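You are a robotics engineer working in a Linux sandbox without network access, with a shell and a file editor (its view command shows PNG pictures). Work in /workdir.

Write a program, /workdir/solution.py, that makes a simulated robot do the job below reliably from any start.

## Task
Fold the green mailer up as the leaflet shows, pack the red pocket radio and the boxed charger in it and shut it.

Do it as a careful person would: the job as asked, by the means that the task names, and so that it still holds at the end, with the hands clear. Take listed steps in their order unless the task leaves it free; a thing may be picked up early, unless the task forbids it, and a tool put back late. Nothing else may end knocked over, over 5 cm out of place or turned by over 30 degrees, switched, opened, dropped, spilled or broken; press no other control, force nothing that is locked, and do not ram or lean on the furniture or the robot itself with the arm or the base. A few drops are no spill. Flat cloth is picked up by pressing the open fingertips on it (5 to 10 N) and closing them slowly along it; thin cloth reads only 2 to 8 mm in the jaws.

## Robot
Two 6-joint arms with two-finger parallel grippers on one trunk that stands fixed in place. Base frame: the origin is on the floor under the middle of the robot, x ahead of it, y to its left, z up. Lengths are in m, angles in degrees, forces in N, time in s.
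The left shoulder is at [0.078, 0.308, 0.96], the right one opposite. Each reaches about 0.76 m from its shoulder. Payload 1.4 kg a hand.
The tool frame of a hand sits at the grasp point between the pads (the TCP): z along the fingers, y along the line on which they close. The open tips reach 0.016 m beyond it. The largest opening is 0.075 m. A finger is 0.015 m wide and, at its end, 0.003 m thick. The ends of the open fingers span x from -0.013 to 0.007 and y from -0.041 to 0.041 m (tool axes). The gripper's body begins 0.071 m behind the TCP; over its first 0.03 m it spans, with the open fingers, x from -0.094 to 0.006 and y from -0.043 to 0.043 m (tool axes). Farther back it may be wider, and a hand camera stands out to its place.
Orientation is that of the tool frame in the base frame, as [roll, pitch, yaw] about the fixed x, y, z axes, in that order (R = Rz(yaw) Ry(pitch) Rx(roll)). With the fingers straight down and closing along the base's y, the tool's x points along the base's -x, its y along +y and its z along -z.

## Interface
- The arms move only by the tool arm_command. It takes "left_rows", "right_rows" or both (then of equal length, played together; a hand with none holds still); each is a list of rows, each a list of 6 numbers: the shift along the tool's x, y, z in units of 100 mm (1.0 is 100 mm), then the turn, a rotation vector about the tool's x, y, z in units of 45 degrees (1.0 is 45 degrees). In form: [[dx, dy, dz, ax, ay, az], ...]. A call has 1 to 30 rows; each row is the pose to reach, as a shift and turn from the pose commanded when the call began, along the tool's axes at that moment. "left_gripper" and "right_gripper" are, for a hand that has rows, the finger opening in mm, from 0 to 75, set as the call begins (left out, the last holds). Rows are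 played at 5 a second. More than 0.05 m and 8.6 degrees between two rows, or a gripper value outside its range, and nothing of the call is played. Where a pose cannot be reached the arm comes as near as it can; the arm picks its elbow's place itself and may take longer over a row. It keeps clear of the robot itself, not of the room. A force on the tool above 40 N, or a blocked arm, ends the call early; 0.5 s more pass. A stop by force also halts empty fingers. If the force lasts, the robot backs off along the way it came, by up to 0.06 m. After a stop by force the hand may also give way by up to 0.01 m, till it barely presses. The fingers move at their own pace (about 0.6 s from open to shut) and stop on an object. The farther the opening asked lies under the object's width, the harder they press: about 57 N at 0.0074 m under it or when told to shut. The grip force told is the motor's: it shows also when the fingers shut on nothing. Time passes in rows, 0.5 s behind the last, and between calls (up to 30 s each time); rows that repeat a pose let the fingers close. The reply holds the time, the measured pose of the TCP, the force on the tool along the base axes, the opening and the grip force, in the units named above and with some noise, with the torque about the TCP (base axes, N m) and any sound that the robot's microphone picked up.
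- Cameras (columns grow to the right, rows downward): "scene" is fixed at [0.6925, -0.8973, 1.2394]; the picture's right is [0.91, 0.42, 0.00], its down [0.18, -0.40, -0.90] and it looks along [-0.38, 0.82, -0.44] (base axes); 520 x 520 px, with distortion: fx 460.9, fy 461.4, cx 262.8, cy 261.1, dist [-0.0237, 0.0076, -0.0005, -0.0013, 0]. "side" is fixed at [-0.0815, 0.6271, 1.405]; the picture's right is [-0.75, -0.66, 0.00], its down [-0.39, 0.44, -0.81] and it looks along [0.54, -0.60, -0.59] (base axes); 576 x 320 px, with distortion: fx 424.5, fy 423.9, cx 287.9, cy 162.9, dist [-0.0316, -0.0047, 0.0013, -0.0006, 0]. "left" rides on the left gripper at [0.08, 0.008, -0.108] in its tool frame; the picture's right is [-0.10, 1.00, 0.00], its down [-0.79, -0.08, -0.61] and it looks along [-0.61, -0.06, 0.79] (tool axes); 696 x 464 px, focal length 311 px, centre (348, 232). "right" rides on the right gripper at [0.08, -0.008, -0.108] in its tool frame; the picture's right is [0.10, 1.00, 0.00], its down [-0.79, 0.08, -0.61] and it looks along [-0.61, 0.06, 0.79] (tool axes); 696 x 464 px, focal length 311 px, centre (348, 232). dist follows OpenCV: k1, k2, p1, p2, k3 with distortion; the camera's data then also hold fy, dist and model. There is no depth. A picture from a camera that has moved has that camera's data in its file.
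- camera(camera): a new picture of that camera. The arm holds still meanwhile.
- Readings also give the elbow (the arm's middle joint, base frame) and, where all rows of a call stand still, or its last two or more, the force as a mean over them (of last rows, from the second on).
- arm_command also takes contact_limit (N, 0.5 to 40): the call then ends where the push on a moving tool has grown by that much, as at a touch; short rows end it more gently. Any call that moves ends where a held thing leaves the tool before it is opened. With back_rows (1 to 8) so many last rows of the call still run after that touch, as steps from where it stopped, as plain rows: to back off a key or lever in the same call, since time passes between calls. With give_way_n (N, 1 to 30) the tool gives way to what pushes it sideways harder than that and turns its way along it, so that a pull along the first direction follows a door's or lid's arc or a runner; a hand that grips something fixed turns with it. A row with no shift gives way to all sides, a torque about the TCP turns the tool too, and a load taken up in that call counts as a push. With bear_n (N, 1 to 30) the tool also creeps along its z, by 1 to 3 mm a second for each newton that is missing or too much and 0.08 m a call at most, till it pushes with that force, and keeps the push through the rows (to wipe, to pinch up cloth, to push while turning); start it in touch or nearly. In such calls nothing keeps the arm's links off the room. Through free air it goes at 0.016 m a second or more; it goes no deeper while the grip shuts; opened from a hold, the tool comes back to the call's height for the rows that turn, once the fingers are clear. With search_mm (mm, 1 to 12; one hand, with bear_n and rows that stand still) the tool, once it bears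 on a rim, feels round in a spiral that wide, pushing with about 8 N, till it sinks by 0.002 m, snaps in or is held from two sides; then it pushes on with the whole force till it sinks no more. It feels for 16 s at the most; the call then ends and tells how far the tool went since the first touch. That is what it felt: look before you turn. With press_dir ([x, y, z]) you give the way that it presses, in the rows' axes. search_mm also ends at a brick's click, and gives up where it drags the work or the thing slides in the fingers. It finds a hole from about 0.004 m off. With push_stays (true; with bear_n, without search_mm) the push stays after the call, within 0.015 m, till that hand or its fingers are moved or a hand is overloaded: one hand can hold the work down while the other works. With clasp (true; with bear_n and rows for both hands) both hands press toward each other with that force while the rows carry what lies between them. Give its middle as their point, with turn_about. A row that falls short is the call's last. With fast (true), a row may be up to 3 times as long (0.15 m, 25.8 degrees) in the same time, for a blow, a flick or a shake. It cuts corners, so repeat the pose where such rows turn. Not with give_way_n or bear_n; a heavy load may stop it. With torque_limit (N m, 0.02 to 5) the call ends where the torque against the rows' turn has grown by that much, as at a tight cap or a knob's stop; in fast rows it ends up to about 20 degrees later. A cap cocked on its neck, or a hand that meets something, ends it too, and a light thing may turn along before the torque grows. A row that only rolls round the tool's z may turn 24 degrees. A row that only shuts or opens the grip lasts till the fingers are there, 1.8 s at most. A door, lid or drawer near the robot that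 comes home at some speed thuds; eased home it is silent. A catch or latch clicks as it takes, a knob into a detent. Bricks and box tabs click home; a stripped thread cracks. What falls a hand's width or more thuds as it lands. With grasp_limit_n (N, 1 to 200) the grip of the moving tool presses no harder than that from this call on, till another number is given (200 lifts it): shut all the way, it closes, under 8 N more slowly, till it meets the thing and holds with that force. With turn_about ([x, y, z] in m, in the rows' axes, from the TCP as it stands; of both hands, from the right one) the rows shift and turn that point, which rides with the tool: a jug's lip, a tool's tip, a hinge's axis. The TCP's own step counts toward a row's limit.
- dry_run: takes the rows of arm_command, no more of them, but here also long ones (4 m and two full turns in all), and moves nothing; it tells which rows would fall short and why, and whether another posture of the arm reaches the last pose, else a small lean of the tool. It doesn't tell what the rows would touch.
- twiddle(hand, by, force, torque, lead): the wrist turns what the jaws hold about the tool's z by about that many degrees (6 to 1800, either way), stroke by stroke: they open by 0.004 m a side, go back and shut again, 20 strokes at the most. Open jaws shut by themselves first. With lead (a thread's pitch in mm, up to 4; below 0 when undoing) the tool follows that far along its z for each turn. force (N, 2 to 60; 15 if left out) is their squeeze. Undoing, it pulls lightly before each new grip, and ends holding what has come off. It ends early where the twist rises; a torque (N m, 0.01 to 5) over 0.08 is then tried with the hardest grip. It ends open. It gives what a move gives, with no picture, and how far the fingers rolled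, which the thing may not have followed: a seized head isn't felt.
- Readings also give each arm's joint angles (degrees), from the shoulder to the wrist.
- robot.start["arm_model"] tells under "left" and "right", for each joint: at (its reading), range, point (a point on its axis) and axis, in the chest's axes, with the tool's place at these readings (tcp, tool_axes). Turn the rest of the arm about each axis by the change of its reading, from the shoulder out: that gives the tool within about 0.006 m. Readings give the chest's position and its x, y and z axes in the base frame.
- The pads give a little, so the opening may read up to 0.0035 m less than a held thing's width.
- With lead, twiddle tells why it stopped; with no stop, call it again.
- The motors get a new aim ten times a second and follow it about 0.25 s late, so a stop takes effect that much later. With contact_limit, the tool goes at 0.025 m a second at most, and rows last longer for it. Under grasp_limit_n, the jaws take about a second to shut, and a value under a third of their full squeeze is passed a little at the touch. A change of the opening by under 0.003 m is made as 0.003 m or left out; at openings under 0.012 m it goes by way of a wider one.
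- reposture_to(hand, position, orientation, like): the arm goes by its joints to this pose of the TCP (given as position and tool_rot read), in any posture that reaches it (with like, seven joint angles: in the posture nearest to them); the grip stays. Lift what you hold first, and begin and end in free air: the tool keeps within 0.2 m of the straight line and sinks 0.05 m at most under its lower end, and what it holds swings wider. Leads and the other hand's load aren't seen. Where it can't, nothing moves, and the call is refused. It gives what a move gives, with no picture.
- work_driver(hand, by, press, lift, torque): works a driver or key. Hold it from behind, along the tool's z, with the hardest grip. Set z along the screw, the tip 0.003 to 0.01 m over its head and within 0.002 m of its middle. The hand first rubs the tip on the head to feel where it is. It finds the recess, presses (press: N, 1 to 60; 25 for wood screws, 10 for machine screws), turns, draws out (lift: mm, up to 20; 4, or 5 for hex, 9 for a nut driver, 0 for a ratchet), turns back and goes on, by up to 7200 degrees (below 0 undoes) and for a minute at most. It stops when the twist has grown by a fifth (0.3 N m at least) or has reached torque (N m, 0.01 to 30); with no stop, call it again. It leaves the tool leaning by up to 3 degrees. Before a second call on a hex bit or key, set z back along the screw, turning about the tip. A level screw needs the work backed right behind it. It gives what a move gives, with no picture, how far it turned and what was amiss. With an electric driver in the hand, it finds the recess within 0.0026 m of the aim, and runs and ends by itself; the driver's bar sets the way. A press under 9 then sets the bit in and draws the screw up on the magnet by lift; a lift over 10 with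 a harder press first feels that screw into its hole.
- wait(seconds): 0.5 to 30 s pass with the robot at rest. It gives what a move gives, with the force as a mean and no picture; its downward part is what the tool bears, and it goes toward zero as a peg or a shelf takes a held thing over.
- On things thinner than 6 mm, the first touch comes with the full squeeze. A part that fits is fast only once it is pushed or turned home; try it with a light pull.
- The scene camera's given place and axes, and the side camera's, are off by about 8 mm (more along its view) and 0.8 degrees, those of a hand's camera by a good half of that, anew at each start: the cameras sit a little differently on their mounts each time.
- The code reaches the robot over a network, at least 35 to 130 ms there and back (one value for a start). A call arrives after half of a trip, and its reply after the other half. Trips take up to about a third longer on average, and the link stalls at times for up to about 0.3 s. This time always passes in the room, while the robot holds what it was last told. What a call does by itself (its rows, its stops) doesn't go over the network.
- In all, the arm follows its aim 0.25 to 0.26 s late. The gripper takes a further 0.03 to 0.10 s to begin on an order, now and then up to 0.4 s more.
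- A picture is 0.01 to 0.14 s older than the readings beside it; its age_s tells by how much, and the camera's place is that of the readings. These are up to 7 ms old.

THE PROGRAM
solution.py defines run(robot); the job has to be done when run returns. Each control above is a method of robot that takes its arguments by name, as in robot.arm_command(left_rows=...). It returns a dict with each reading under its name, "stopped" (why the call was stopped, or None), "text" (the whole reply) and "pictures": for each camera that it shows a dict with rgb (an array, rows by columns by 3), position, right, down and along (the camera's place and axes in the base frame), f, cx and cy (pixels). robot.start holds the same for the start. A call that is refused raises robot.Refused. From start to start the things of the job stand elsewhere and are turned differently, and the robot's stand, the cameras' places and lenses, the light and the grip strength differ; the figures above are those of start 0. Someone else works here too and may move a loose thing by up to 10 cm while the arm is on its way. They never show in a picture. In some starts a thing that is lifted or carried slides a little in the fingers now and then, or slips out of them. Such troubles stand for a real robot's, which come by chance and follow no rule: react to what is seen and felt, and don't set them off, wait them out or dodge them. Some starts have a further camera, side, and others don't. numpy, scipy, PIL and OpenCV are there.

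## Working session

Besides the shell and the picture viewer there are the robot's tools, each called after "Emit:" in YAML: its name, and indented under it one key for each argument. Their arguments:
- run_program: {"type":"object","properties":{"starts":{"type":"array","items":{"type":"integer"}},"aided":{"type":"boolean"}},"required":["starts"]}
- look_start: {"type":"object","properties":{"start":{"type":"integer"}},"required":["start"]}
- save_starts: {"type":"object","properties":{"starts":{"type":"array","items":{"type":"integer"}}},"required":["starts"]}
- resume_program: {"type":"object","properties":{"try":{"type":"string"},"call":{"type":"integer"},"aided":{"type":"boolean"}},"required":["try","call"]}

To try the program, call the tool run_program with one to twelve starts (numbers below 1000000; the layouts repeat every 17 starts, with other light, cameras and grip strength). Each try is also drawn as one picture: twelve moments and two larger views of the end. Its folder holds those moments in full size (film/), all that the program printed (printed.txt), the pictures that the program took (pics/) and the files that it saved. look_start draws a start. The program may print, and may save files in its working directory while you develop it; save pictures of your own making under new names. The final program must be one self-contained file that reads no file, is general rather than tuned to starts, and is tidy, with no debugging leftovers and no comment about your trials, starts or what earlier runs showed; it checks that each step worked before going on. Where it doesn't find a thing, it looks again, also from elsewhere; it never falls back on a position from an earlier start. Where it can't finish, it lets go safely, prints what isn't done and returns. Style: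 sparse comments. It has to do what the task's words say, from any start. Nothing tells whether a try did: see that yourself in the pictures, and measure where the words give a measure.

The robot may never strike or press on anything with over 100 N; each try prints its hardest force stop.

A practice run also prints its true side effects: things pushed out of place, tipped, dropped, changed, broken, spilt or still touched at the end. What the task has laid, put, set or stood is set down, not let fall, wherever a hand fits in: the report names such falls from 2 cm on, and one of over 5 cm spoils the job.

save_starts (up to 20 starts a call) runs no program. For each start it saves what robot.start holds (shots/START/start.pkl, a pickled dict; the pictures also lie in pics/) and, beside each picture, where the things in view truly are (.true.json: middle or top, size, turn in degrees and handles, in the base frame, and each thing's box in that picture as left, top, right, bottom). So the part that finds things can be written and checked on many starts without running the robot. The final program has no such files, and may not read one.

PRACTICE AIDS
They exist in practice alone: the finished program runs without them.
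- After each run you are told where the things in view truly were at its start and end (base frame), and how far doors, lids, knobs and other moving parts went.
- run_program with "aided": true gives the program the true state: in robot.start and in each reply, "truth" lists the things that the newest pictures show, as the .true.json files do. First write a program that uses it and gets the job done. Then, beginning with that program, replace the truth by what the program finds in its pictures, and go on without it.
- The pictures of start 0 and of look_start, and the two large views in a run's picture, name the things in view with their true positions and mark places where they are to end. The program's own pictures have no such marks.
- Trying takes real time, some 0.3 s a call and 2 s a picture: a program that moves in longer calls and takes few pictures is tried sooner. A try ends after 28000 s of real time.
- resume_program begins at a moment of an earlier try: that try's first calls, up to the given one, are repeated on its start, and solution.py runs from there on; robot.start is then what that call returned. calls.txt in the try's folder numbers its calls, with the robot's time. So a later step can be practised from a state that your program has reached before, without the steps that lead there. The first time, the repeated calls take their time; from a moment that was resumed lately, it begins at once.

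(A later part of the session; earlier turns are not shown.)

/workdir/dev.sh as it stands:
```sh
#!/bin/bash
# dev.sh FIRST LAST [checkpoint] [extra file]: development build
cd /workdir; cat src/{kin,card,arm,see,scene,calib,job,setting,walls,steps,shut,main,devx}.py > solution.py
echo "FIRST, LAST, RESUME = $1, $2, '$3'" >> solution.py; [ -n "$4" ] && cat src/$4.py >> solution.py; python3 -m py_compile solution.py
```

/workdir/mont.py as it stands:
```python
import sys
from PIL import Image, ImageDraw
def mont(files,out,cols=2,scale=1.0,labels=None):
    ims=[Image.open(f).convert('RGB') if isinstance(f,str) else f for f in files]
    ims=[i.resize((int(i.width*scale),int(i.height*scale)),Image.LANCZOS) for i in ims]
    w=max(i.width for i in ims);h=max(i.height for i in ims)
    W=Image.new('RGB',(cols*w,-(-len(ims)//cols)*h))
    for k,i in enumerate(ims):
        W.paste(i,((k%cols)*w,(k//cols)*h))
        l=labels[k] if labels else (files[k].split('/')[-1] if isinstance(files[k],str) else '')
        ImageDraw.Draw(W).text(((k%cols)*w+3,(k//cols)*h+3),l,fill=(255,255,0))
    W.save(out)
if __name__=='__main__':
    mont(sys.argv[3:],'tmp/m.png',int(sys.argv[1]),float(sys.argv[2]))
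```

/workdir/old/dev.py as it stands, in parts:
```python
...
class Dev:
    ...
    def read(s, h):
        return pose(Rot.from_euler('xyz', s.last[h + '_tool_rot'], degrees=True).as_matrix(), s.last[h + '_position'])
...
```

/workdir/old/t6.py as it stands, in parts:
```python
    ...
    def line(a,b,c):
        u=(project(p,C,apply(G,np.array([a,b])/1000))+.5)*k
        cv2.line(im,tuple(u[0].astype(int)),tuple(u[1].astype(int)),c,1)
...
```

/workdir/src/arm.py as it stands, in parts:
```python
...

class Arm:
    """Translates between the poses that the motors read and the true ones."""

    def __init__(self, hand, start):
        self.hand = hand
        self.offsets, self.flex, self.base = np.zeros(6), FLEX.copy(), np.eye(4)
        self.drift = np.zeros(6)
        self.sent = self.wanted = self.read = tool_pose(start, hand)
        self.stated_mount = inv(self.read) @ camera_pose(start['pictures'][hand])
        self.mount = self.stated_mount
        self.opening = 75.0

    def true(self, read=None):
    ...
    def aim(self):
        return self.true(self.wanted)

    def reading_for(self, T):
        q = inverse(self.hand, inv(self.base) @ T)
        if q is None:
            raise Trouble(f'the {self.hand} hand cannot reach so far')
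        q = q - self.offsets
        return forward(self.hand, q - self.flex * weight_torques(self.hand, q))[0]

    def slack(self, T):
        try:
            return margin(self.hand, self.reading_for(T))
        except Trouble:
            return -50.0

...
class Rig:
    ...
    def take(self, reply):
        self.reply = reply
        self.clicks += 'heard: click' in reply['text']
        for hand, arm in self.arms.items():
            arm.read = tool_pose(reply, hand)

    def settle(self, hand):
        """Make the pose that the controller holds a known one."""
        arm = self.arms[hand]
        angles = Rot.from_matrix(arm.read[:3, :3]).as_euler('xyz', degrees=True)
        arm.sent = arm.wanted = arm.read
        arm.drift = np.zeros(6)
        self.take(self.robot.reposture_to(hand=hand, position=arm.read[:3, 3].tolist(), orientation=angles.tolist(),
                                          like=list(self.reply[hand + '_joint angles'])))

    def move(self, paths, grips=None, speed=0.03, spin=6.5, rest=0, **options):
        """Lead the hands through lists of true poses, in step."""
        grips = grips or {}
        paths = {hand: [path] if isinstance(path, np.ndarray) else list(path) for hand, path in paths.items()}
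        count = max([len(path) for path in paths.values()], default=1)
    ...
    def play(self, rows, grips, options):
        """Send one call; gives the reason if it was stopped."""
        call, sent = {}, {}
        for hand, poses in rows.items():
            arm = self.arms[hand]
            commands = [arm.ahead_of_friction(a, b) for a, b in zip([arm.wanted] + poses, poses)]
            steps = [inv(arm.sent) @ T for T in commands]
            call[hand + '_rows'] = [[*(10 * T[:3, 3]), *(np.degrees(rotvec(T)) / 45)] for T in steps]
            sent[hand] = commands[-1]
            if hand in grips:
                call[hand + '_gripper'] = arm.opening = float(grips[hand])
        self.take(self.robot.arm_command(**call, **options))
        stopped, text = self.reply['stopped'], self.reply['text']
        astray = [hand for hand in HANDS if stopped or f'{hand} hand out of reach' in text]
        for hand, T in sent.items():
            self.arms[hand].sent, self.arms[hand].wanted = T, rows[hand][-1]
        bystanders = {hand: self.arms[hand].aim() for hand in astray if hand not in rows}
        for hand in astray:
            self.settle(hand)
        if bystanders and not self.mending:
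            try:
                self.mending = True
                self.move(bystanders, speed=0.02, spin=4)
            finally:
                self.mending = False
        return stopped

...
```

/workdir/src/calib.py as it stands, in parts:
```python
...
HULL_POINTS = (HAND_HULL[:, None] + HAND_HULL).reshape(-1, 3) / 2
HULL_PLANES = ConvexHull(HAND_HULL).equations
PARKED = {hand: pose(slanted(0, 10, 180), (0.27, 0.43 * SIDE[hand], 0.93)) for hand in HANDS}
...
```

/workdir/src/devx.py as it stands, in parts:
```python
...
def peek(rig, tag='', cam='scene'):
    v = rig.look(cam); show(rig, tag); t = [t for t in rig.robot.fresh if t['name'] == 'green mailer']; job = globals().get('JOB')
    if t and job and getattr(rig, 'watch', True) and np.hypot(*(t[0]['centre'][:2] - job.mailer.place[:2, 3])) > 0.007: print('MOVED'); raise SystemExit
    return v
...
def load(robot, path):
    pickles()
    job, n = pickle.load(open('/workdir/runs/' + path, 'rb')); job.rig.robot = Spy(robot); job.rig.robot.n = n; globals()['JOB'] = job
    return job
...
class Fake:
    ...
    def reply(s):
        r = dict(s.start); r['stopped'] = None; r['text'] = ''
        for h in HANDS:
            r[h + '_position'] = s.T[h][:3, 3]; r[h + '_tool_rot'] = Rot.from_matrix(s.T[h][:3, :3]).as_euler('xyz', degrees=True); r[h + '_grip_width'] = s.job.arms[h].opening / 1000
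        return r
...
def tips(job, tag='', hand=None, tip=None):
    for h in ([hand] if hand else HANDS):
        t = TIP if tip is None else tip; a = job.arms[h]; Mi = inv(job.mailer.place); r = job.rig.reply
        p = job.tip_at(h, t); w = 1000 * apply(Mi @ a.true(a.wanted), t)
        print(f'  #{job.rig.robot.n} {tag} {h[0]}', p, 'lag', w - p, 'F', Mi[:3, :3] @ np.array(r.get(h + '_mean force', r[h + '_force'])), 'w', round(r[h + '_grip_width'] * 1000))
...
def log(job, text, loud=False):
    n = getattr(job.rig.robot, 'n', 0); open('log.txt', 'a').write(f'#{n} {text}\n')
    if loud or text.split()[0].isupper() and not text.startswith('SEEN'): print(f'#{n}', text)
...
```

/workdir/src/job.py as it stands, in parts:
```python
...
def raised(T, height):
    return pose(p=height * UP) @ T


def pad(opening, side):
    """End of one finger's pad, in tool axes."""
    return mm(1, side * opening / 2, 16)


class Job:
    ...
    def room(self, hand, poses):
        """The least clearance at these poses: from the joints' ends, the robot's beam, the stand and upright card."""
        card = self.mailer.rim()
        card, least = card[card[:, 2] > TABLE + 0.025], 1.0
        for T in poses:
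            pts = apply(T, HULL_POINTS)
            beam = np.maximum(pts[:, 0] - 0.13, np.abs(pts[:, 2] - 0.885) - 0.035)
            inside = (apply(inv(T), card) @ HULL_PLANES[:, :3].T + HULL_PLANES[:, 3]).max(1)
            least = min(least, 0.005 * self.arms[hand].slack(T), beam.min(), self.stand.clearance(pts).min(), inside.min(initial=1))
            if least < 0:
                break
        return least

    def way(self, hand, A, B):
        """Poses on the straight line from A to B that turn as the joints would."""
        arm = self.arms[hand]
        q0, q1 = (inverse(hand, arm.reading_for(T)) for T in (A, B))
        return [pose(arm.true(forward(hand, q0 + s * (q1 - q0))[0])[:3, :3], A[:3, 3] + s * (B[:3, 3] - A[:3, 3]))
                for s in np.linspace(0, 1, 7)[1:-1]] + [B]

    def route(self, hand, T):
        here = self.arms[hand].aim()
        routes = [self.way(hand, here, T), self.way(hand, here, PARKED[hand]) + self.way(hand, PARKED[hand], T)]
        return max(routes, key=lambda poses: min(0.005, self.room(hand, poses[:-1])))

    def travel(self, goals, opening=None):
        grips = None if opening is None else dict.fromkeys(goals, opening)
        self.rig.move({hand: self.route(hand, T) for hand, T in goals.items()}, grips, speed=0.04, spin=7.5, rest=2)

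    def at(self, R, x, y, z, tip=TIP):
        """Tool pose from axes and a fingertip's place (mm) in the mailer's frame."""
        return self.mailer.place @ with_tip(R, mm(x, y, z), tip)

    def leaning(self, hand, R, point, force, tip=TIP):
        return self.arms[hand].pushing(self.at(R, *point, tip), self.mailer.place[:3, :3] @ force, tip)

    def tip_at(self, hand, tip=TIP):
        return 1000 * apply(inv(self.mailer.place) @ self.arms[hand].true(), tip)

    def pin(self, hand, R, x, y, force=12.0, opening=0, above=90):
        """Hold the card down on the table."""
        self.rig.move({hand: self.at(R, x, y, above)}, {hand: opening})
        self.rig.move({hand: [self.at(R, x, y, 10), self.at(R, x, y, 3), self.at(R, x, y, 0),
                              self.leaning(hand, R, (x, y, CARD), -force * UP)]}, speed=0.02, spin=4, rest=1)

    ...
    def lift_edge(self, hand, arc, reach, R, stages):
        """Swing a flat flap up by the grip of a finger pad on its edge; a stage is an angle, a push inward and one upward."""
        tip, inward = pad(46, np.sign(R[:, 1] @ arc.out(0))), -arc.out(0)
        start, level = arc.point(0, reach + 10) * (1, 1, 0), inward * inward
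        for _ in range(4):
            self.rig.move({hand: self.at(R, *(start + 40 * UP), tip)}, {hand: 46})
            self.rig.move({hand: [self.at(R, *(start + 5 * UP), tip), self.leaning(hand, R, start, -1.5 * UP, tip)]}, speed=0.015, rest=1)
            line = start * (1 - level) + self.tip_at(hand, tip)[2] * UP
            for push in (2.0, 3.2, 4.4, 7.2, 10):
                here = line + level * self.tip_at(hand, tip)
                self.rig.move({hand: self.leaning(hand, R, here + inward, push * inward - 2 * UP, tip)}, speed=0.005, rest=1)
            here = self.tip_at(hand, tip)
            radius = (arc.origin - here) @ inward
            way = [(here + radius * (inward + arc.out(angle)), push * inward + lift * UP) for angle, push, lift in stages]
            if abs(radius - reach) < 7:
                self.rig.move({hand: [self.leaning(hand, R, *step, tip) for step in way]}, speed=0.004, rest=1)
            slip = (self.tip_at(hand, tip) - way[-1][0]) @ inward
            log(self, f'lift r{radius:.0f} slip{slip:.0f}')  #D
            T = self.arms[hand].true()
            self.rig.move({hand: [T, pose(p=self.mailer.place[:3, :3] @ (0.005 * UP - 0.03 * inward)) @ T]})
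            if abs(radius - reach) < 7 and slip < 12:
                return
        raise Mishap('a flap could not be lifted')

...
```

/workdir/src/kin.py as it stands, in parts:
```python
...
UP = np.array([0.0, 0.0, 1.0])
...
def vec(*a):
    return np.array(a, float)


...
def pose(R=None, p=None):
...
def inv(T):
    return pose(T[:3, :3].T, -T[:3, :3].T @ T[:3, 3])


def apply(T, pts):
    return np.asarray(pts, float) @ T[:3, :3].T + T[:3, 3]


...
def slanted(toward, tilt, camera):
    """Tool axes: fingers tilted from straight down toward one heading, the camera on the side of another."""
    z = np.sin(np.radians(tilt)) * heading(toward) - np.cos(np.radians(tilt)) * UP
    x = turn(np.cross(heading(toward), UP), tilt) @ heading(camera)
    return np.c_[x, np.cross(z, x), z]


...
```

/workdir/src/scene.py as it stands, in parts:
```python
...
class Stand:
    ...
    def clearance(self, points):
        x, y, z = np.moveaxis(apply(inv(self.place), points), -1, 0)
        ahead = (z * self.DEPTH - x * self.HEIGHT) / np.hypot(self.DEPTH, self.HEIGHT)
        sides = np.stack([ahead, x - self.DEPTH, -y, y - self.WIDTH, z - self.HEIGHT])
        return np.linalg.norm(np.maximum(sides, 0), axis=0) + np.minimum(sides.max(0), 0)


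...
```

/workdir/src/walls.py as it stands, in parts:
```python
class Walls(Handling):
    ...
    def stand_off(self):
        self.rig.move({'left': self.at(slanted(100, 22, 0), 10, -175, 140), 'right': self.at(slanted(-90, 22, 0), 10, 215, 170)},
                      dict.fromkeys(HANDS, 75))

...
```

Emit:
run_program:
  starts: [30,24]
  aided: true

```text
start 30: the program ran to its end; ended at 426 s after 212 calls; force stops 0; side effects: none; picture: runs/066_start30/film.png
truly, at the start (base frame, m): green mailer middle [0.395, -0.043, 0.741], turned 150.0 degrees; red pocket radio middle [0.375, -0.462, 0.749], turned -123.0 degrees; green mailer inside top [0.393, -0.046, 0.743], turned 150.0 degrees; boxed charger middle [0.438, 0.331, 0.748], turned -108.0 degrees; green mailer right front ear middle [0.338, 0.082, 0.741], turned to -0.0 degrees (shut 90.0, open 0.0); green mailer right wall top middle [0.261, 0.035, 0.741], turned to -0.0 degrees (shut 90.0, open 0.0); green mailer right inner wall middle [0.234, 0.051, 0.741], turned to -0.0 degrees (shut 90.0, open 0.0); green mailer right outer wall middle [0.289, 0.019, 0.741], turned to -0.0 degrees (shut 90.0, open 0.0); green mailer front wall middle [0.436, 0.026, 0.741], turned to 0.0 degrees (shut 90.0, open 0.0); green mailer lid middle [0.314, -0.181, 0.741], turned to -0.0 degrees (shut 90.0, open 0.0); green mailer right lid wing middle [0.225, -0.129, 0.741], turned to 0.0 degrees (shut 90.0, open 0.0); green mailer back wall middle [0.354, -0.113, 0.741], turned to -0.0 degrees (shut 90.0, open 0.0); green mailer tuck flap middle [0.276, -0.245, 0.741], turned to -0.0 degrees (shut 90.0, open 0.0); green mailer right back ear middle [0.258, -0.054, 0.741], turned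 to 0.0 degrees (shut 90.0, open 0.0); green mailer left lid wing middle [0.403, -0.233, 0.741], turned to 0.0 degrees (shut 90.0, open 0.0); green mailer left back ear middle [0.452, -0.168, 0.741], turned to 0.0 degrees (shut 90.0, open 0.0)
truly, at the end (base frame, m): green mailer middle [0.381, -0.018, 0.742], turned 180.0 degrees; red pocket radio middle [0.375, -0.462, 0.749], turned -123.0 degrees; green mailer inside top [0.381, -0.022, 0.743], turned 180.0 degrees; boxed charger middle [0.441, 0.366, 0.748], turned 10.0 degrees; green mailer tuck flap middle [0.381, -0.252, 0.742], turned to -0.0 degrees (shut 90.0, open 0.0); green mailer front wall middle [0.382, 0.063, 0.742], turned to -0.0 degrees (shut 90.0, open 0.0); green mailer lid middle [0.381, -0.177, 0.742], turned to 0.0 degrees (shut 90.0, open 0.0); green mailer right front ear middle [0.269, 0.062, 0.742], turned to 0.0 degrees (shut 90.0, open 0.0); green mailer right lid wing middle [0.278, -0.177, 0.742], turned to 0.0 degrees (shut 90.0, open 0.0); green mailer left front ear middle [0.494, 0.061, 0.742], turned to 0.0 degrees (shut 90.0, open 0.0); green mailer left lid wing middle [0.484, -0.178, 0.742], turned to 0.0 degrees (shut 90.0, open 0.0); green mailer back wall middle [0.381, -0.098, 0.741], turned to 0.0 degrees (shut 90.0, open 0.0); green mailer right back ear middle [0.269, -0.096, 0.742], turned to 0.0 degrees (shut 90.0, open 0.0); green mailer left back ear middle [0.494, -0.097, 0.742], turned to 0.0 degrees (shut 90.0, open 0.0); green mailer right outer wall middle [0.259, -0.017, 0.742], turned to 0.0 degrees (shut 90.0, open 0.0); green mailer left outer wall middle [0.504, -0.018, 0.742], turned to 0.0 degrees (shut 90.0, open 0.0)
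truly, parts that move: green mailer right front ear turns from 90 (shut) to 0 (open) degrees: -0 at the start, -0 to -0 on the way, 0 at the end; green mailer right wall top turns from 90 (shut) to 0 (open) degrees: -0 at the start, -0 to -0 on the way, -0 at the end; green mailer right inner wall turns from 90 (shut) to 0 (open) degrees: -0 at the start, -0 to -0 on the way, -0 at the end; green mailer right outer wall turns from 90 (shut) to 0 (open) degrees: -0 at the start, -0 to -0 on the way, 0 at the end; green mailer front wall turns from 90 (shut) to 0 (open) degrees: 0 at the start, 0 to 0 on the way, -0 at the end; green mailer lid turns from 90 (shut) to 0 (open) degrees: -0 at the start, -0 to -0 on the way, 0 at the end; green mailer right lid wing turns from 90 (shut) to 0 (open) degrees: 0 at the start, 0 to 0 on the way, 0 at the end; green mailer back wall turns from 90 (shut) to 0 (open) degrees: -0 at the start, -0 to -0 on the way, 0 at the end
  #58 right hand out of reach, approached as far as the arm can: row 7 (row 7: the arm would meet the robot's body; short by 0.007 m and 1.0 degrees)
mishap: a flap could not be lifted
#132 AGAIN the creases of the front and back walls do not bend
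mishap: a flap could not be lifted
#172 AGAIN the creases of the front and back walls do not bend
mishap: a flap could not be lifted
#212 AGAIN the creases of the front and back walls do not bend
#212 TROUBLE in the front and back walls: the creases of the front and back walls do not bend

start 24: the program ran to its end; ended at 132 s after 69 calls; force stops 0; side effects: none; picture: runs/066_start24/film.png
truly, at the start (base frame, m): green mailer middle [0.309, -0.064, 0.741], turned 143.0 degrees; red pocket radio middle [0.282, -0.352, 0.749], turned -169.0 degrees; green mailer inside top [0.307, -0.067, 0.743], turned 143.0 degrees; boxed charger middle [0.287, 0.228, 0.748], turned 105.0 degrees; green mailer right front ear middle [0.267, 0.067, 0.741], turned to -0.0 degrees (shut 90.0, open 0.0); green mailer right outer wall middle [0.211, 0.01, 0.741], turned to -0.0 degrees (shut 90.0, open 0.0); green mailer right wall top middle [0.185, 0.029, 0.741], turned to -0.0 degrees (shut 90.0, open 0.0); green mailer front wall middle [0.357, 0.001, 0.741], turned to 0.0 degrees (shut 90.0, open 0.0); green mailer left back ear middle [0.352, -0.194, 0.741], turned to 0.0 degrees (shut 90.0, open 0.0); green mailer right inner wall middle [0.16, 0.048, 0.741], turned to -0.0 degrees (shut 90.0, open 0.0); green mailer left lid wing middle [0.296, -0.253, 0.741], turned to 0.0 degrees (shut 90.0, open 0.0); green mailer left outer wall middle [0.408, -0.137, 0.741], turned to -0.0 degrees (shut 90.0, open 0.0); green mailer left wall top middle [0.434, -0.156, 0.741], turned to -0.0 degrees (shut 90.0, open 0.0); green mailer right back ear middle [0.172, -0.06, 0.741], turned to 0.0 degrees (shut 90.0, open 0.0); green mailer back wall middle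 [0.261, -0.128, 0.741], turned to -0.0 degrees (shut 90.0, open 0.0); green mailer left inner wall middle [0.459, -0.175, 0.741], turned to -0.0 degrees (shut 90.0, open 0.0)
truly, at the end (base frame, m): green mailer middle [0.309, -0.064, 0.741], turned 143.0 degrees; red pocket radio middle [0.276, -0.469, 0.749], turned 140.0 degrees; green mailer inside top [0.307, -0.067, 0.743], turned 143.0 degrees; boxed charger middle [0.282, 0.373, 0.748], turned -161.0 degrees; green mailer right front ear middle [0.267, 0.067, 0.741], turned to -0.0 degrees (shut 90.0, open 0.0); green mailer right wall top middle [0.185, 0.029, 0.741], turned to -0.0 degrees (shut 90.0, open 0.0); green mailer right outer wall middle [0.211, 0.01, 0.741], turned to -0.0 degrees (shut 90.0, open 0.0); green mailer right inner wall middle [0.16, 0.048, 0.741], turned to -0.0 degrees (shut 90.0, open 0.0); green mailer right back ear middle [0.172, -0.06, 0.741], turned to 0.0 degrees (shut 90.0, open 0.0); green mailer front wall middle [0.357, 0.001, 0.741], turned to 0.0 degrees (shut 90.0, open 0.0); green mailer tuck flap middle [0.169, -0.252, 0.741], turned to -0.0 degrees (shut 90.0, open 0.0); green mailer back wall middle [0.261, -0.128, 0.741], turned to -0.0 degrees (shut 90.0, open 0.0); green mailer lid middle [0.214, -0.192, 0.741], turned to -0.0 degrees (shut 90.0, open 0.0); green mailer right lid wing middle [0.131, -0.13, 0.741], turned to 0.0 degrees (shut 90.0, open 0.0); green mailer left lid wing middle [0.296, -0.253, 0.741], turned to 0.0 degrees (shut 90.0, open 0.0); green mailer left front ear middle [0.447, -0.068, 0.741], turned to -0.0 degrees (shut 90.0, open 0.0)
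truly, parts that move: green mailer right front ear turns from 90 (shut) to 0 (open) degrees: -0 at the start, -0 to -0 on the way, -0 at the end; green mailer right outer wall turns from 90 (shut) to 0 (open) degrees: -0 at the start, -0 to -0 on the way, -0 at the end; green mailer right wall top turns from 90 (shut) to 0 (open) degrees: -0 at the start, -0 to -0 on the way, -0 at the end; green mailer front wall turns from 90 (shut) to 0 (open) degrees: 0 at the start, 0 to 0 on the way, 0 at the end; green mailer left back ear turns from 90 (shut) to 0 (open) degrees: 0 at the start, 0 to 0 on the way, 0 at the end; green mailer right inner wall turns from 90 (shut) to 0 (open) degrees: -0 at the start, -0 to -0 on the way, -0 at the end; green mailer left lid wing turns from 90 (shut) to 0 (open) degrees: 0 at the start, 0 to 0 on the way, 0 at the end; green mailer left outer wall turns from 90 (shut) to 0 (open) degrees: -0 at the start, -0 to -0 on the way, -0 at the end
  #68 right hand out of reach, approached as far as the arm can: row 12 (row 12: the arm would meet the robot's body; short by 0.012 m and 2.0 degrees)
#68 TROUBLE in clearing room: it found no way there; nothing moved
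```

```bash
cd /workdir; cut -c1-200 runs/066_start30/log.txt | head -32; echo; cut -c1-200 runs/066_start24/log.txt; tail -3 runs/066_start24/calls.txt | cut -c1-400
```

```text
#0 --- finding the things t0
#42 cal [395. -42.] 150 err (array([0.4, 1.3]), np.float64(0.1)) rms 1.00 n 10
#42 table [0.18, 0.74, -0.68, 0.58] stand [0.524, 0.158] 0 A [0.38, -0.02] W -0.08
#42 radio [ 381. -461.] -124 [0.54, 0.67] err (array([ 5., -0.]), -1, 0.749, 0)
#42 charger [434. 332.] -108 [0.41, 0.62, 0.33] err (array([-4.,  0.]), 0, 0.748, 0)
#42 ck 1 call 42
#42 --- clearing room t75
#44 charger [435. 333.] -108 [0.63, 0.63] err (array([-3.,  0.]), 0, 0.748, 0)
#56 SEEN [396. -41.] 150 moved [0. 0.] 0 mis 0.004>0.003 err [1.0, 2.0, 0] 
#56 ck 2 call 56
#56 --- placing the blank t112
#58 right hand out of reach, approached as far as the arm can: row 7 (row 7: the arm would meet the robot's body; short by 0.007 m and 1.0 degrees)
#65 SEEN [395. -16.] 175 moved [15.  4.] -5 mis 0.174>0.003 err [1.0, 2.0, 1] 
#73 SEEN [380. -19.] -180 moved [-0.  1.] 0 mis 0.006>0.004 err [1.0, 2.0, 0] 
#91 cal [380. -20.] -180 err (array([1.1, 1.4]), np.float64(0.3)) rms 0.94 n 16
#91 ck 3 call 91
#91 --- the front and back walls t192
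#101 lift r2 slip-0
#109 lift r2 slip-0
#117 lift r2 slip-0
#125 lift r1 slip-0
#132 SEEN [382. -18.] -180 moved [2. 1.] -0 mis 0.008>0.004 err [2.0, 1.0, 0] f=-1/-0 b=-0/-0 l=1/0
#132 AGAIN the creases of the front and back walls do not bend
#141 lift r2 slip-0
#149 lift r2 slip-1
#157 lift r2 slip-0
#165 lift r2 slip-1
#172 SEEN [382. -18.] -180 moved [0. 0.] -0 mis 0.006>0.004 err [1.0, 0.0, 0] f=-1/-0 b=-0/-0 l=1/0
#172 AGAIN the creases of the front and back walls do not bend
#181 lift r3 slip-1
#189 lift r2 slip-0
#197 lift r2 slip-1

#0 --- finding the things t0
#46 cal [297. -65.] 142 err (array([-12.2,  -1.4]), np.float64(-0.6)) rms 0.68 n 10
#46 table [0.12, 0.67, -0.68, 0.57] stand [0.445, 0.081] 10 A [0.335, -0.06] W -0.18
#46 radio [ 267. -352.] -170 [0.66, 0.69, 0.69, 0.27] err (array([-3.,  2.]), -1, 0.749, 0)
#46 charger [280. 226.] 104 [0.31, 0.59, 0.31, 0.31, 0.27] err (array([ 5., -0.]), -1, 0.748, 0)
#46 ck 1 call 46
#46 --- clearing room t84
#48 radio [ 266. -352.] -172 [0.65, 0.65] err (array([-4.,  1.]), -3, 0.749, 0)
#58 charger [278. 227.] 104 [0.65, 0.66] err (array([ 3., -0.]), -1, 0.748, 0)
#68 right hand out of reach, approached as far as the arm can: row 12 (row 12: the arm would meet the robot's body; short by 0.012 m and 2.0 degrees)
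#68 TROUBLE in clearing room: it found no way there; nothing moved
66 126.7 s arm_command
67 128.9 s arm_command
68 132.0 s arm_command
```

```bash
cd /workdir; ls runs/066_start30/film; python3 mont.py 3 0.8 runs/066_start30/film/0[6-9]* runs/066_start30/film/1[01]*; grep -n -A22 "def raise_edge" old/*/job.py old/*.py 2>/dev/null | head -40 | cut -c1-200
```

```text
00_0s.png
01_17s.png
02_42s.png
03_61s.png
04_94s.png
05_121s.png
06_155s.png
07_193s.png
08_245s.png
09_287s.png
10_355s.png
11_426s.png
old/src_ctx7/job.py:68:    def raise_edge(self, hand, arc, camera, reach, angle, force, rise):
old/src_ctx7/job.py-69-        """Press a pad against a flat flap's edge and swing the flap up by that grip."""
old/src_ctx7/job.py-70-        R = slanted(arc.inward, 5, camera)
old/src_ctx7/job.py-71-        tip = pad(60, np.sign(R[:, 1] @ arc.out(0)))
old/src_ctx7/job.py-72-        press = lambda point, push: self.leaning(hand, R, point, push, tip)
old/src_ctx7/job.py-73-        inward, start = -arc.out(0), arc.point(0, reach + 8) * (1, 1, 0)
old/src_ctx7/job.py-74-        self.rig.move({hand: self.at(R, *(start + 30 * UP), tip)}, {hand: 60})
old/src_ctx7/job.py-75-        self.rig.move({hand: [self.at(R, *(start + 5 * UP), tip), press(start, -1.5 * UP)]}, speed=0.015, rest=1)
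old/src_ctx7/job.py-76-        floor = self.tip_at(hand, tip)[2]
old/src_ctx7/job.py-77-        for push in (2.0, 3.2, 4.4, (4.4 + force) / 2, force):
old/src_ctx7/job.py-78-            here = self.tip_at(hand, tip)
old/src_ctx7/job.py-79-            here[2] = floor
old/src_ctx7/job.py-80-            self.rig.move({hand: press(here + inward, push * inward - 2 * UP)}, speed=0.005, rest=1)
old/src_ctx7/job.py-81-        tips(self, 'catch', hand, tip)
old/src_ctx7/job.py-82-        here = self.tip_at(hand, tip)
old/src_ctx7/job.py-83-        reach = (arc.origin - here) @ inward
old/src_ctx7/job.py-84-        self.rig.move({hand: [press(here + reach * (inward + arc.out(a)), min(1, a / 15) * rise * arc.up(a) - force * arc.out(a))
old/src_ctx7/job.py-85-                              for a in np.linspace(0, angle, 9)]}, speed=0.004, rest=1)
old/src_ctx7/job.py-86-        tips(self, 'arc', hand, tip)
old/src_ctx7/job.py-87-        peek(self.rig, 'lifted', hand)
old/src_ctx7/job.py-88-        T = self.arms[hand].true()
old/src_ctx7/job.py-89-        self.rig.move({hand: [T, pose(p=self.mailer.place[:3, :3] @ arc.out(0) * 0.025) @ T]})
old/src_ctx7/job.py-90-
```

View /workdir/tmp/m.png

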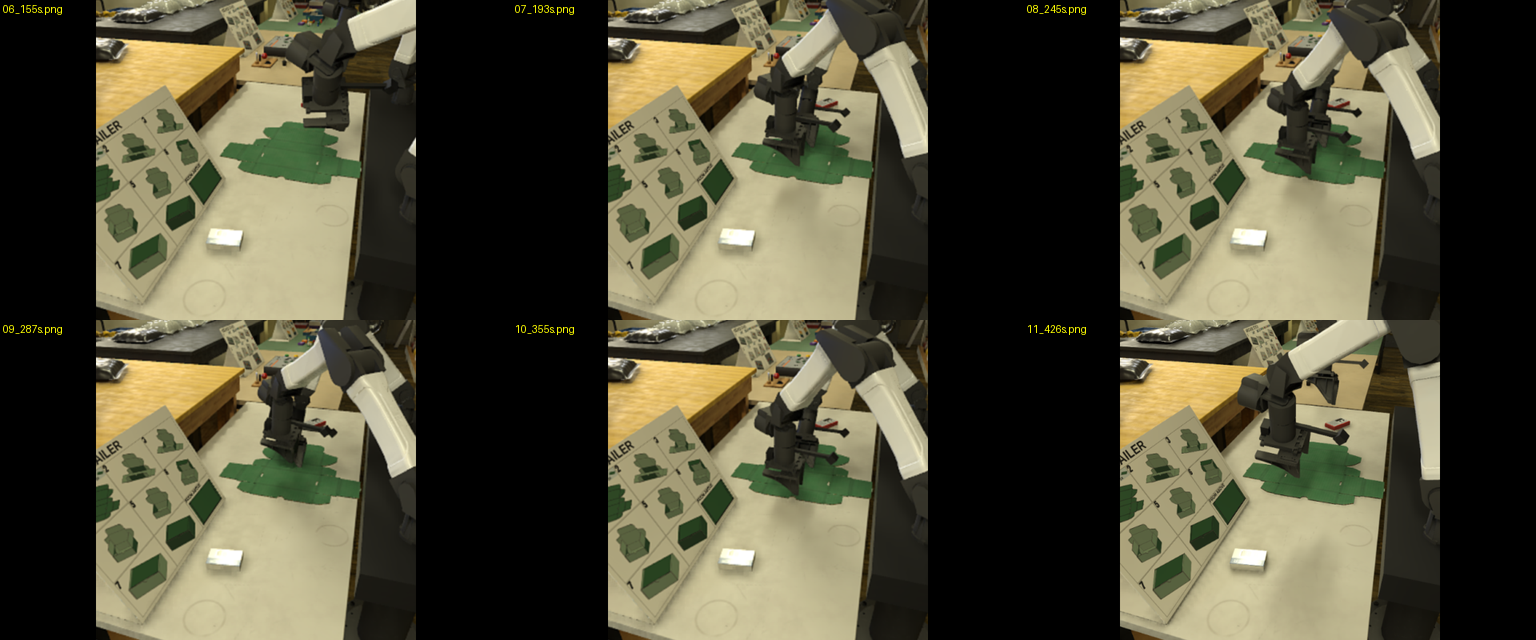

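```bash
cd /workdir; python3 - <<'E'
s=open('src/arm.py').read()
s=s.replace("        self.opening = 75.0\n","        self.opening, self.unsettled = 75.0, False\n")
s=s.replace('''        self.take(self.robot.reposture_to(hand=hand, position=arm.read[:3, 3].tolist(), orientation=angles.tolist(),
                                          like=list(self.reply[hand + '_joint angles'])))
''','''        try:
            self.take(self.robot.reposture_to(hand=hand, position=arm.read[:3, 3].tolist(), orientation=angles.tolist(),
                                              like=list(self.reply[hand + '_joint angles'])))
            arm.unsettled = False
        except self.robot.Refused:
            arm.unsettled = True
''')
s=s.replace('''        bystanders = {hand: self.arms[hand].aim() for hand in astray if hand not in rows}
        for hand in astray:
''','''        bystanders = {hand: arm.aim() for hand, arm in self.arms.items()
                      if (hand in astray) != (hand in rows) and (hand in astray or arm.unsettled)}
        for hand in sorted({*astray, *bystanders}):
''')
s=s.replace("class Arm:\n    \"\"\"Translates between the poses that the motors read and the true ones.\"\"\"\n","class Arm:\n    \"\"\"Translates between the poses that the motors read and the true ones.\"\"\"\n    unsettled = False  #D\n")
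open('src/arm.py','w').write(s)
s=open('src/job.py').read()
a=s.index('        for T in poses:\n            pts = apply(T, HULL'); b=s.index('    def way(')
s=s[:a]+'''        for T in poses:
            least = min(least, 0.005 * self.arms[hand].slack(T))
            if least < 0:
                break
            pts = apply(T, HULL_POINTS)
            x, _, z = np.vstack([pts, apply(self.arms[hand].reading_for(T), HULL_POINTS)]).T
            beam = np.maximum(x - 0.14, np.abs(z - 0.885) - 0.045)
            inside = (apply(inv(T), card) @ HULL_PLANES[:, :3].T + HULL_PLANES[:, 3]).max(1)
            least = min(least, beam.min(), self.stand.clearance(pts).min(), inside.min(initial=1))
        return least

'''+s[b:]
a=s.index('    def route('); b=s.index('    def travel(')
s=s[:a]+'''    def route(self, hand, T):
        """The straight way to a pose, or else the detour with most room."""
        here = self.arms[hand].aim()
        best = self.way(hand, here, T)
        score = lambda poses: min(0.01, self.room(hand, poses[:-1]))
        for via in (pose(p=(0.06, 0, 0.02)) @ best[2], raised(best[2], 0.08), PARKED[hand]):
            if score(best) < 0.01 and self.arms[hand].slack(via) > 2:
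                best = max(best, self.way(hand, here, via) + self.way(hand, via, T), key=score)
        return best

'''+s[b:]
s=s.replace('''                self.rig.move({hand: self.leaning(hand, R, here + inward, push * inward - 2 * UP, tip)}, speed=0.005, rest=1)
''','''                self.rig.move({hand: self.leaning(hand, R, here + inward, push * inward - 2 * UP, tip)}, speed=0.005, rest=1)
                log(self, f'push {push} floor {line[2]:.1f} {self.tip_at(hand, tip)} other {self.tip_at(hand, tip * (1, -1, 1))[2]:.1f}')  #D
''')
open('src/job.py','w').write(s)
E
cat > src/y1.py <<'E'
def run(robot):
    job = load(robot, '066_start30/ck_3.pkl'); job.stand_off()
    job.pin('right', slanted(-90, 45, 0), 20, 75, 20); tips(job, 'pin', 'right')
    R = slanted(90, 5, 0); tip = pad(46, 1); start = vec(20, -119.4, 0); hand = 'left'; rig = job.rig
    rig.move({hand: job.at(R, *(start + 40 * UP), tip)}, {hand: 46}); tips(job, 'up', hand, tip)
    rig.move({hand: [job.at(R, *(start + 5 * UP), tip), job.leaning(hand, R, start, -1.5 * UP, tip)]}, speed=0.015, rest=1); tips(job, 'down', hand, tip); peek(rig, '', hand)
    for f in (3, 5):
        rig.move({hand: job.leaning(hand, R, start, -f * UP, tip)}, rest=1); tips(job, f'down{f}', hand, tip); print(job.tip_at(hand, tip * (1, -1, 1)))
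    for push in (2, 3.2, 4.4):
        here = job.tip_at(hand, tip); rig.move({hand: job.leaning(hand, R, here + (0, 1, 0), vec(0, push, -2), tip)}, speed=0.005, rest=1); tips(job, f'push{push}', hand, tip); print(job.tip_at(hand, tip * (1, -1, 1)))
    peek(rig, '', hand)
E
./dev.sh 0 9 "" y1
```

```text
(no output)
```

Emit:
resume_program:
  try: "066_start30"
  call: 91
  aided: true

```text
start 30: the program ran to its end; ended at 199 s after 12 calls; force stops 0; side effects: order box front is still touched; order box back is still touched; picture: runs/067_start30/film.png
truly, at the start (base frame, m): green mailer middle [0.395, -0.043, 0.741], turned 150.0 degrees; red pocket radio middle [0.375, -0.462, 0.749], turned -123.0 degrees; green mailer inside top [0.393, -0.046, 0.743], turned 150.0 degrees; boxed charger middle [0.438, 0.331, 0.748], turned -108.0 degrees; green mailer right front ear middle [0.338, 0.082, 0.741], turned to -0.0 degrees (shut 90.0, open 0.0); green mailer right wall top middle [0.261, 0.035, 0.741], turned to -0.0 degrees (shut 90.0, open 0.0); green mailer right inner wall middle [0.234, 0.051, 0.741], turned to -0.0 degrees (shut 90.0, open 0.0); green mailer right outer wall middle [0.289, 0.019, 0.741], turned to -0.0 degrees (shut 90.0, open 0.0); green mailer front wall middle [0.436, 0.026, 0.741], turned to 0.0 degrees (shut 90.0, open 0.0); green mailer lid middle [0.314, -0.181, 0.741], turned to -0.0 degrees (shut 90.0, open 0.0); green mailer right lid wing middle [0.225, -0.129, 0.741], turned to 0.0 degrees (shut 90.0, open 0.0); green mailer back wall middle [0.354, -0.113, 0.741], turned to -0.0 degrees (shut 90.0, open 0.0); green mailer tuck flap middle [0.276, -0.245, 0.741], turned to -0.0 degrees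 (shut 90.0, open 0.0); green mailer right back ear middle [0.258, -0.054, 0.741], turned to 0.0 degrees (shut 90.0, open 0.0); green mailer left lid wing middle [0.403, -0.233, 0.741], turned to 0.0 degrees (shut 90.0, open 0.0); green mailer left back ear middle [0.452, -0.168, 0.741], turned to 0.0 degrees (shut 90.0, open 0.0)
truly, at the end (base frame, m): green mailer middle [0.38, -0.02, 0.744], turned 180.0 degrees; red pocket radio middle [0.375, -0.462, 0.749], turned -123.0 degrees; green mailer inside top [0.38, -0.024, 0.745], turned 180.0 degrees; boxed charger middle [0.441, 0.366, 0.748], turned 10.0 degrees; green mailer front wall middle [0.381, 0.061, 0.749], turned to 0.6 degrees (shut 90.0, open 0.0); green mailer back wall middle [0.38, -0.1, 0.741], turned to 3.0 degrees (shut 90.0, open 0.0); green mailer lid middle [0.379, -0.179, 0.741], turned to 0.0 degrees (shut 90.0, open 0.0); green mailer right back ear middle [0.267, -0.098, 0.742], turned to 0.0 degrees (shut 90.0, open 0.0); green mailer right front ear middle [0.268, 0.06, 0.749], turned to 0.0 degrees (shut 90.0, open 0.0); green mailer right lid wing middle [0.276, -0.179, 0.742], turned to 0.0 degrees (shut 90.0, open 0.0); green mailer left front ear middle [0.493, 0.059, 0.749], turned to 0.0 degrees (shut 90.0, open 0.0); green mailer left back ear middle [0.492, -0.099, 0.742], turned to 0.0 degrees (shut 90.0, open 0.0); green mailer right outer wall middle [0.258, -0.019, 0.744], turned to 0.5 degrees (shut 90.0, open 0.0); green mailer left lid wing middle [0.482, -0.18, 0.742], turned to 0.0 degrees (shut 90.0, open 0.0); green mailer tuck flap middle [0.379, -0.254, 0.742], turned to 0.0 degrees (shut 90.0, open 0.0); green mailer right wall top middle [0.225, -0.019, 0.745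], turned to 0.0 degrees (shut 90.0, open 0.0)
truly, parts that move: green mailer right front ear turns from 90 (shut) to 0 (open) degrees: -0 at the start, -0 to -0 on the way, 0 at the end; green mailer right wall top turns from 90 (shut) to 0 (open) degrees: -0 at the start, -0 to -0 on the way, 0 at the end; green mailer right inner wall turns from 90 (shut) to 0 (open) degrees: -0 at the start, -0 to -0 on the way, -0 at the end; green mailer right outer wall turns from 90 (shut) to 0 (open) degrees: -0 at the start, -0 to 0.5 on the way, 0.5 at the end; green mailer front wall turns from 90 (shut) to 0 (open) degrees: 0 at the start, 0 to 0.6 on the way, 0.6 at the end; green mailer lid turns from 90 (shut) to 0 (open) degrees: -0 at the start, -0 to -0 on the way, 0 at the end; green mailer right lid wing turns from 90 (shut) to 0 (open) degrees: 0 at the start, 0 to 0 on the way, 0 at the end; green mailer back wall turns from 90 (shut) to 0 (open) degrees: -0 at the start, -0 to 3 on the way, 3 at the end
  #94 pin r [22.8 73.2  5.9] lag [ 24.   36.7 -59.1] F [ 1.2  3.2 19.9] w 0
  #95 up l [  13.4 -112.1   48.9] lag [ 6.6 -7.4 -8.9] F [ 4.8 -3.5  0.9] w 46
  #96 down l [  13.6 -113.     5. ] lag [ 7.6 -7.7 -8. ] F [-0.2  0.3  0.5] w 46
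  #97  M[0.38, -0.019, 0.742] y180.0 t0
  #98 down3 l [  14.8 -114.6    0.8] lag [ 7.5 -7.3 -6.8] F [-0.5  0.2  2.8] w 46
[ 14.8 -68.9   5.5]
  #99 down5 l [  14.7 -114.5    0.9] lag [  9.2  -9.2 -10.8] F [-1.7  0.4  3.4] w 46
[ 14.7 -68.8   5.6]
  #100 push2 l [  13.7 -110.2    4.1] lag [-0.4  5.4 -5.7] F [ 1.5 -2.9  0. ] w 46
[ 13.8 -64.4   8.6]
  #101 push3.2 l [  13.6 -110.2    7.1] lag [-2.7 16.2 -4.2] F [ 1.5 -3.9  0.1] w 46
[ 13.6 -64.4  10.9]
  #102 push4.4 l [  13.2 -109.9   10.9] lag [-4.1 22.2 -3.7] F [-1.8 -3.2 -1.4] w 46
[ 13.4 -64.   14.6]
  #103  M[0.38, -0.02, 0.744] y180.0 t3 bw=3
```

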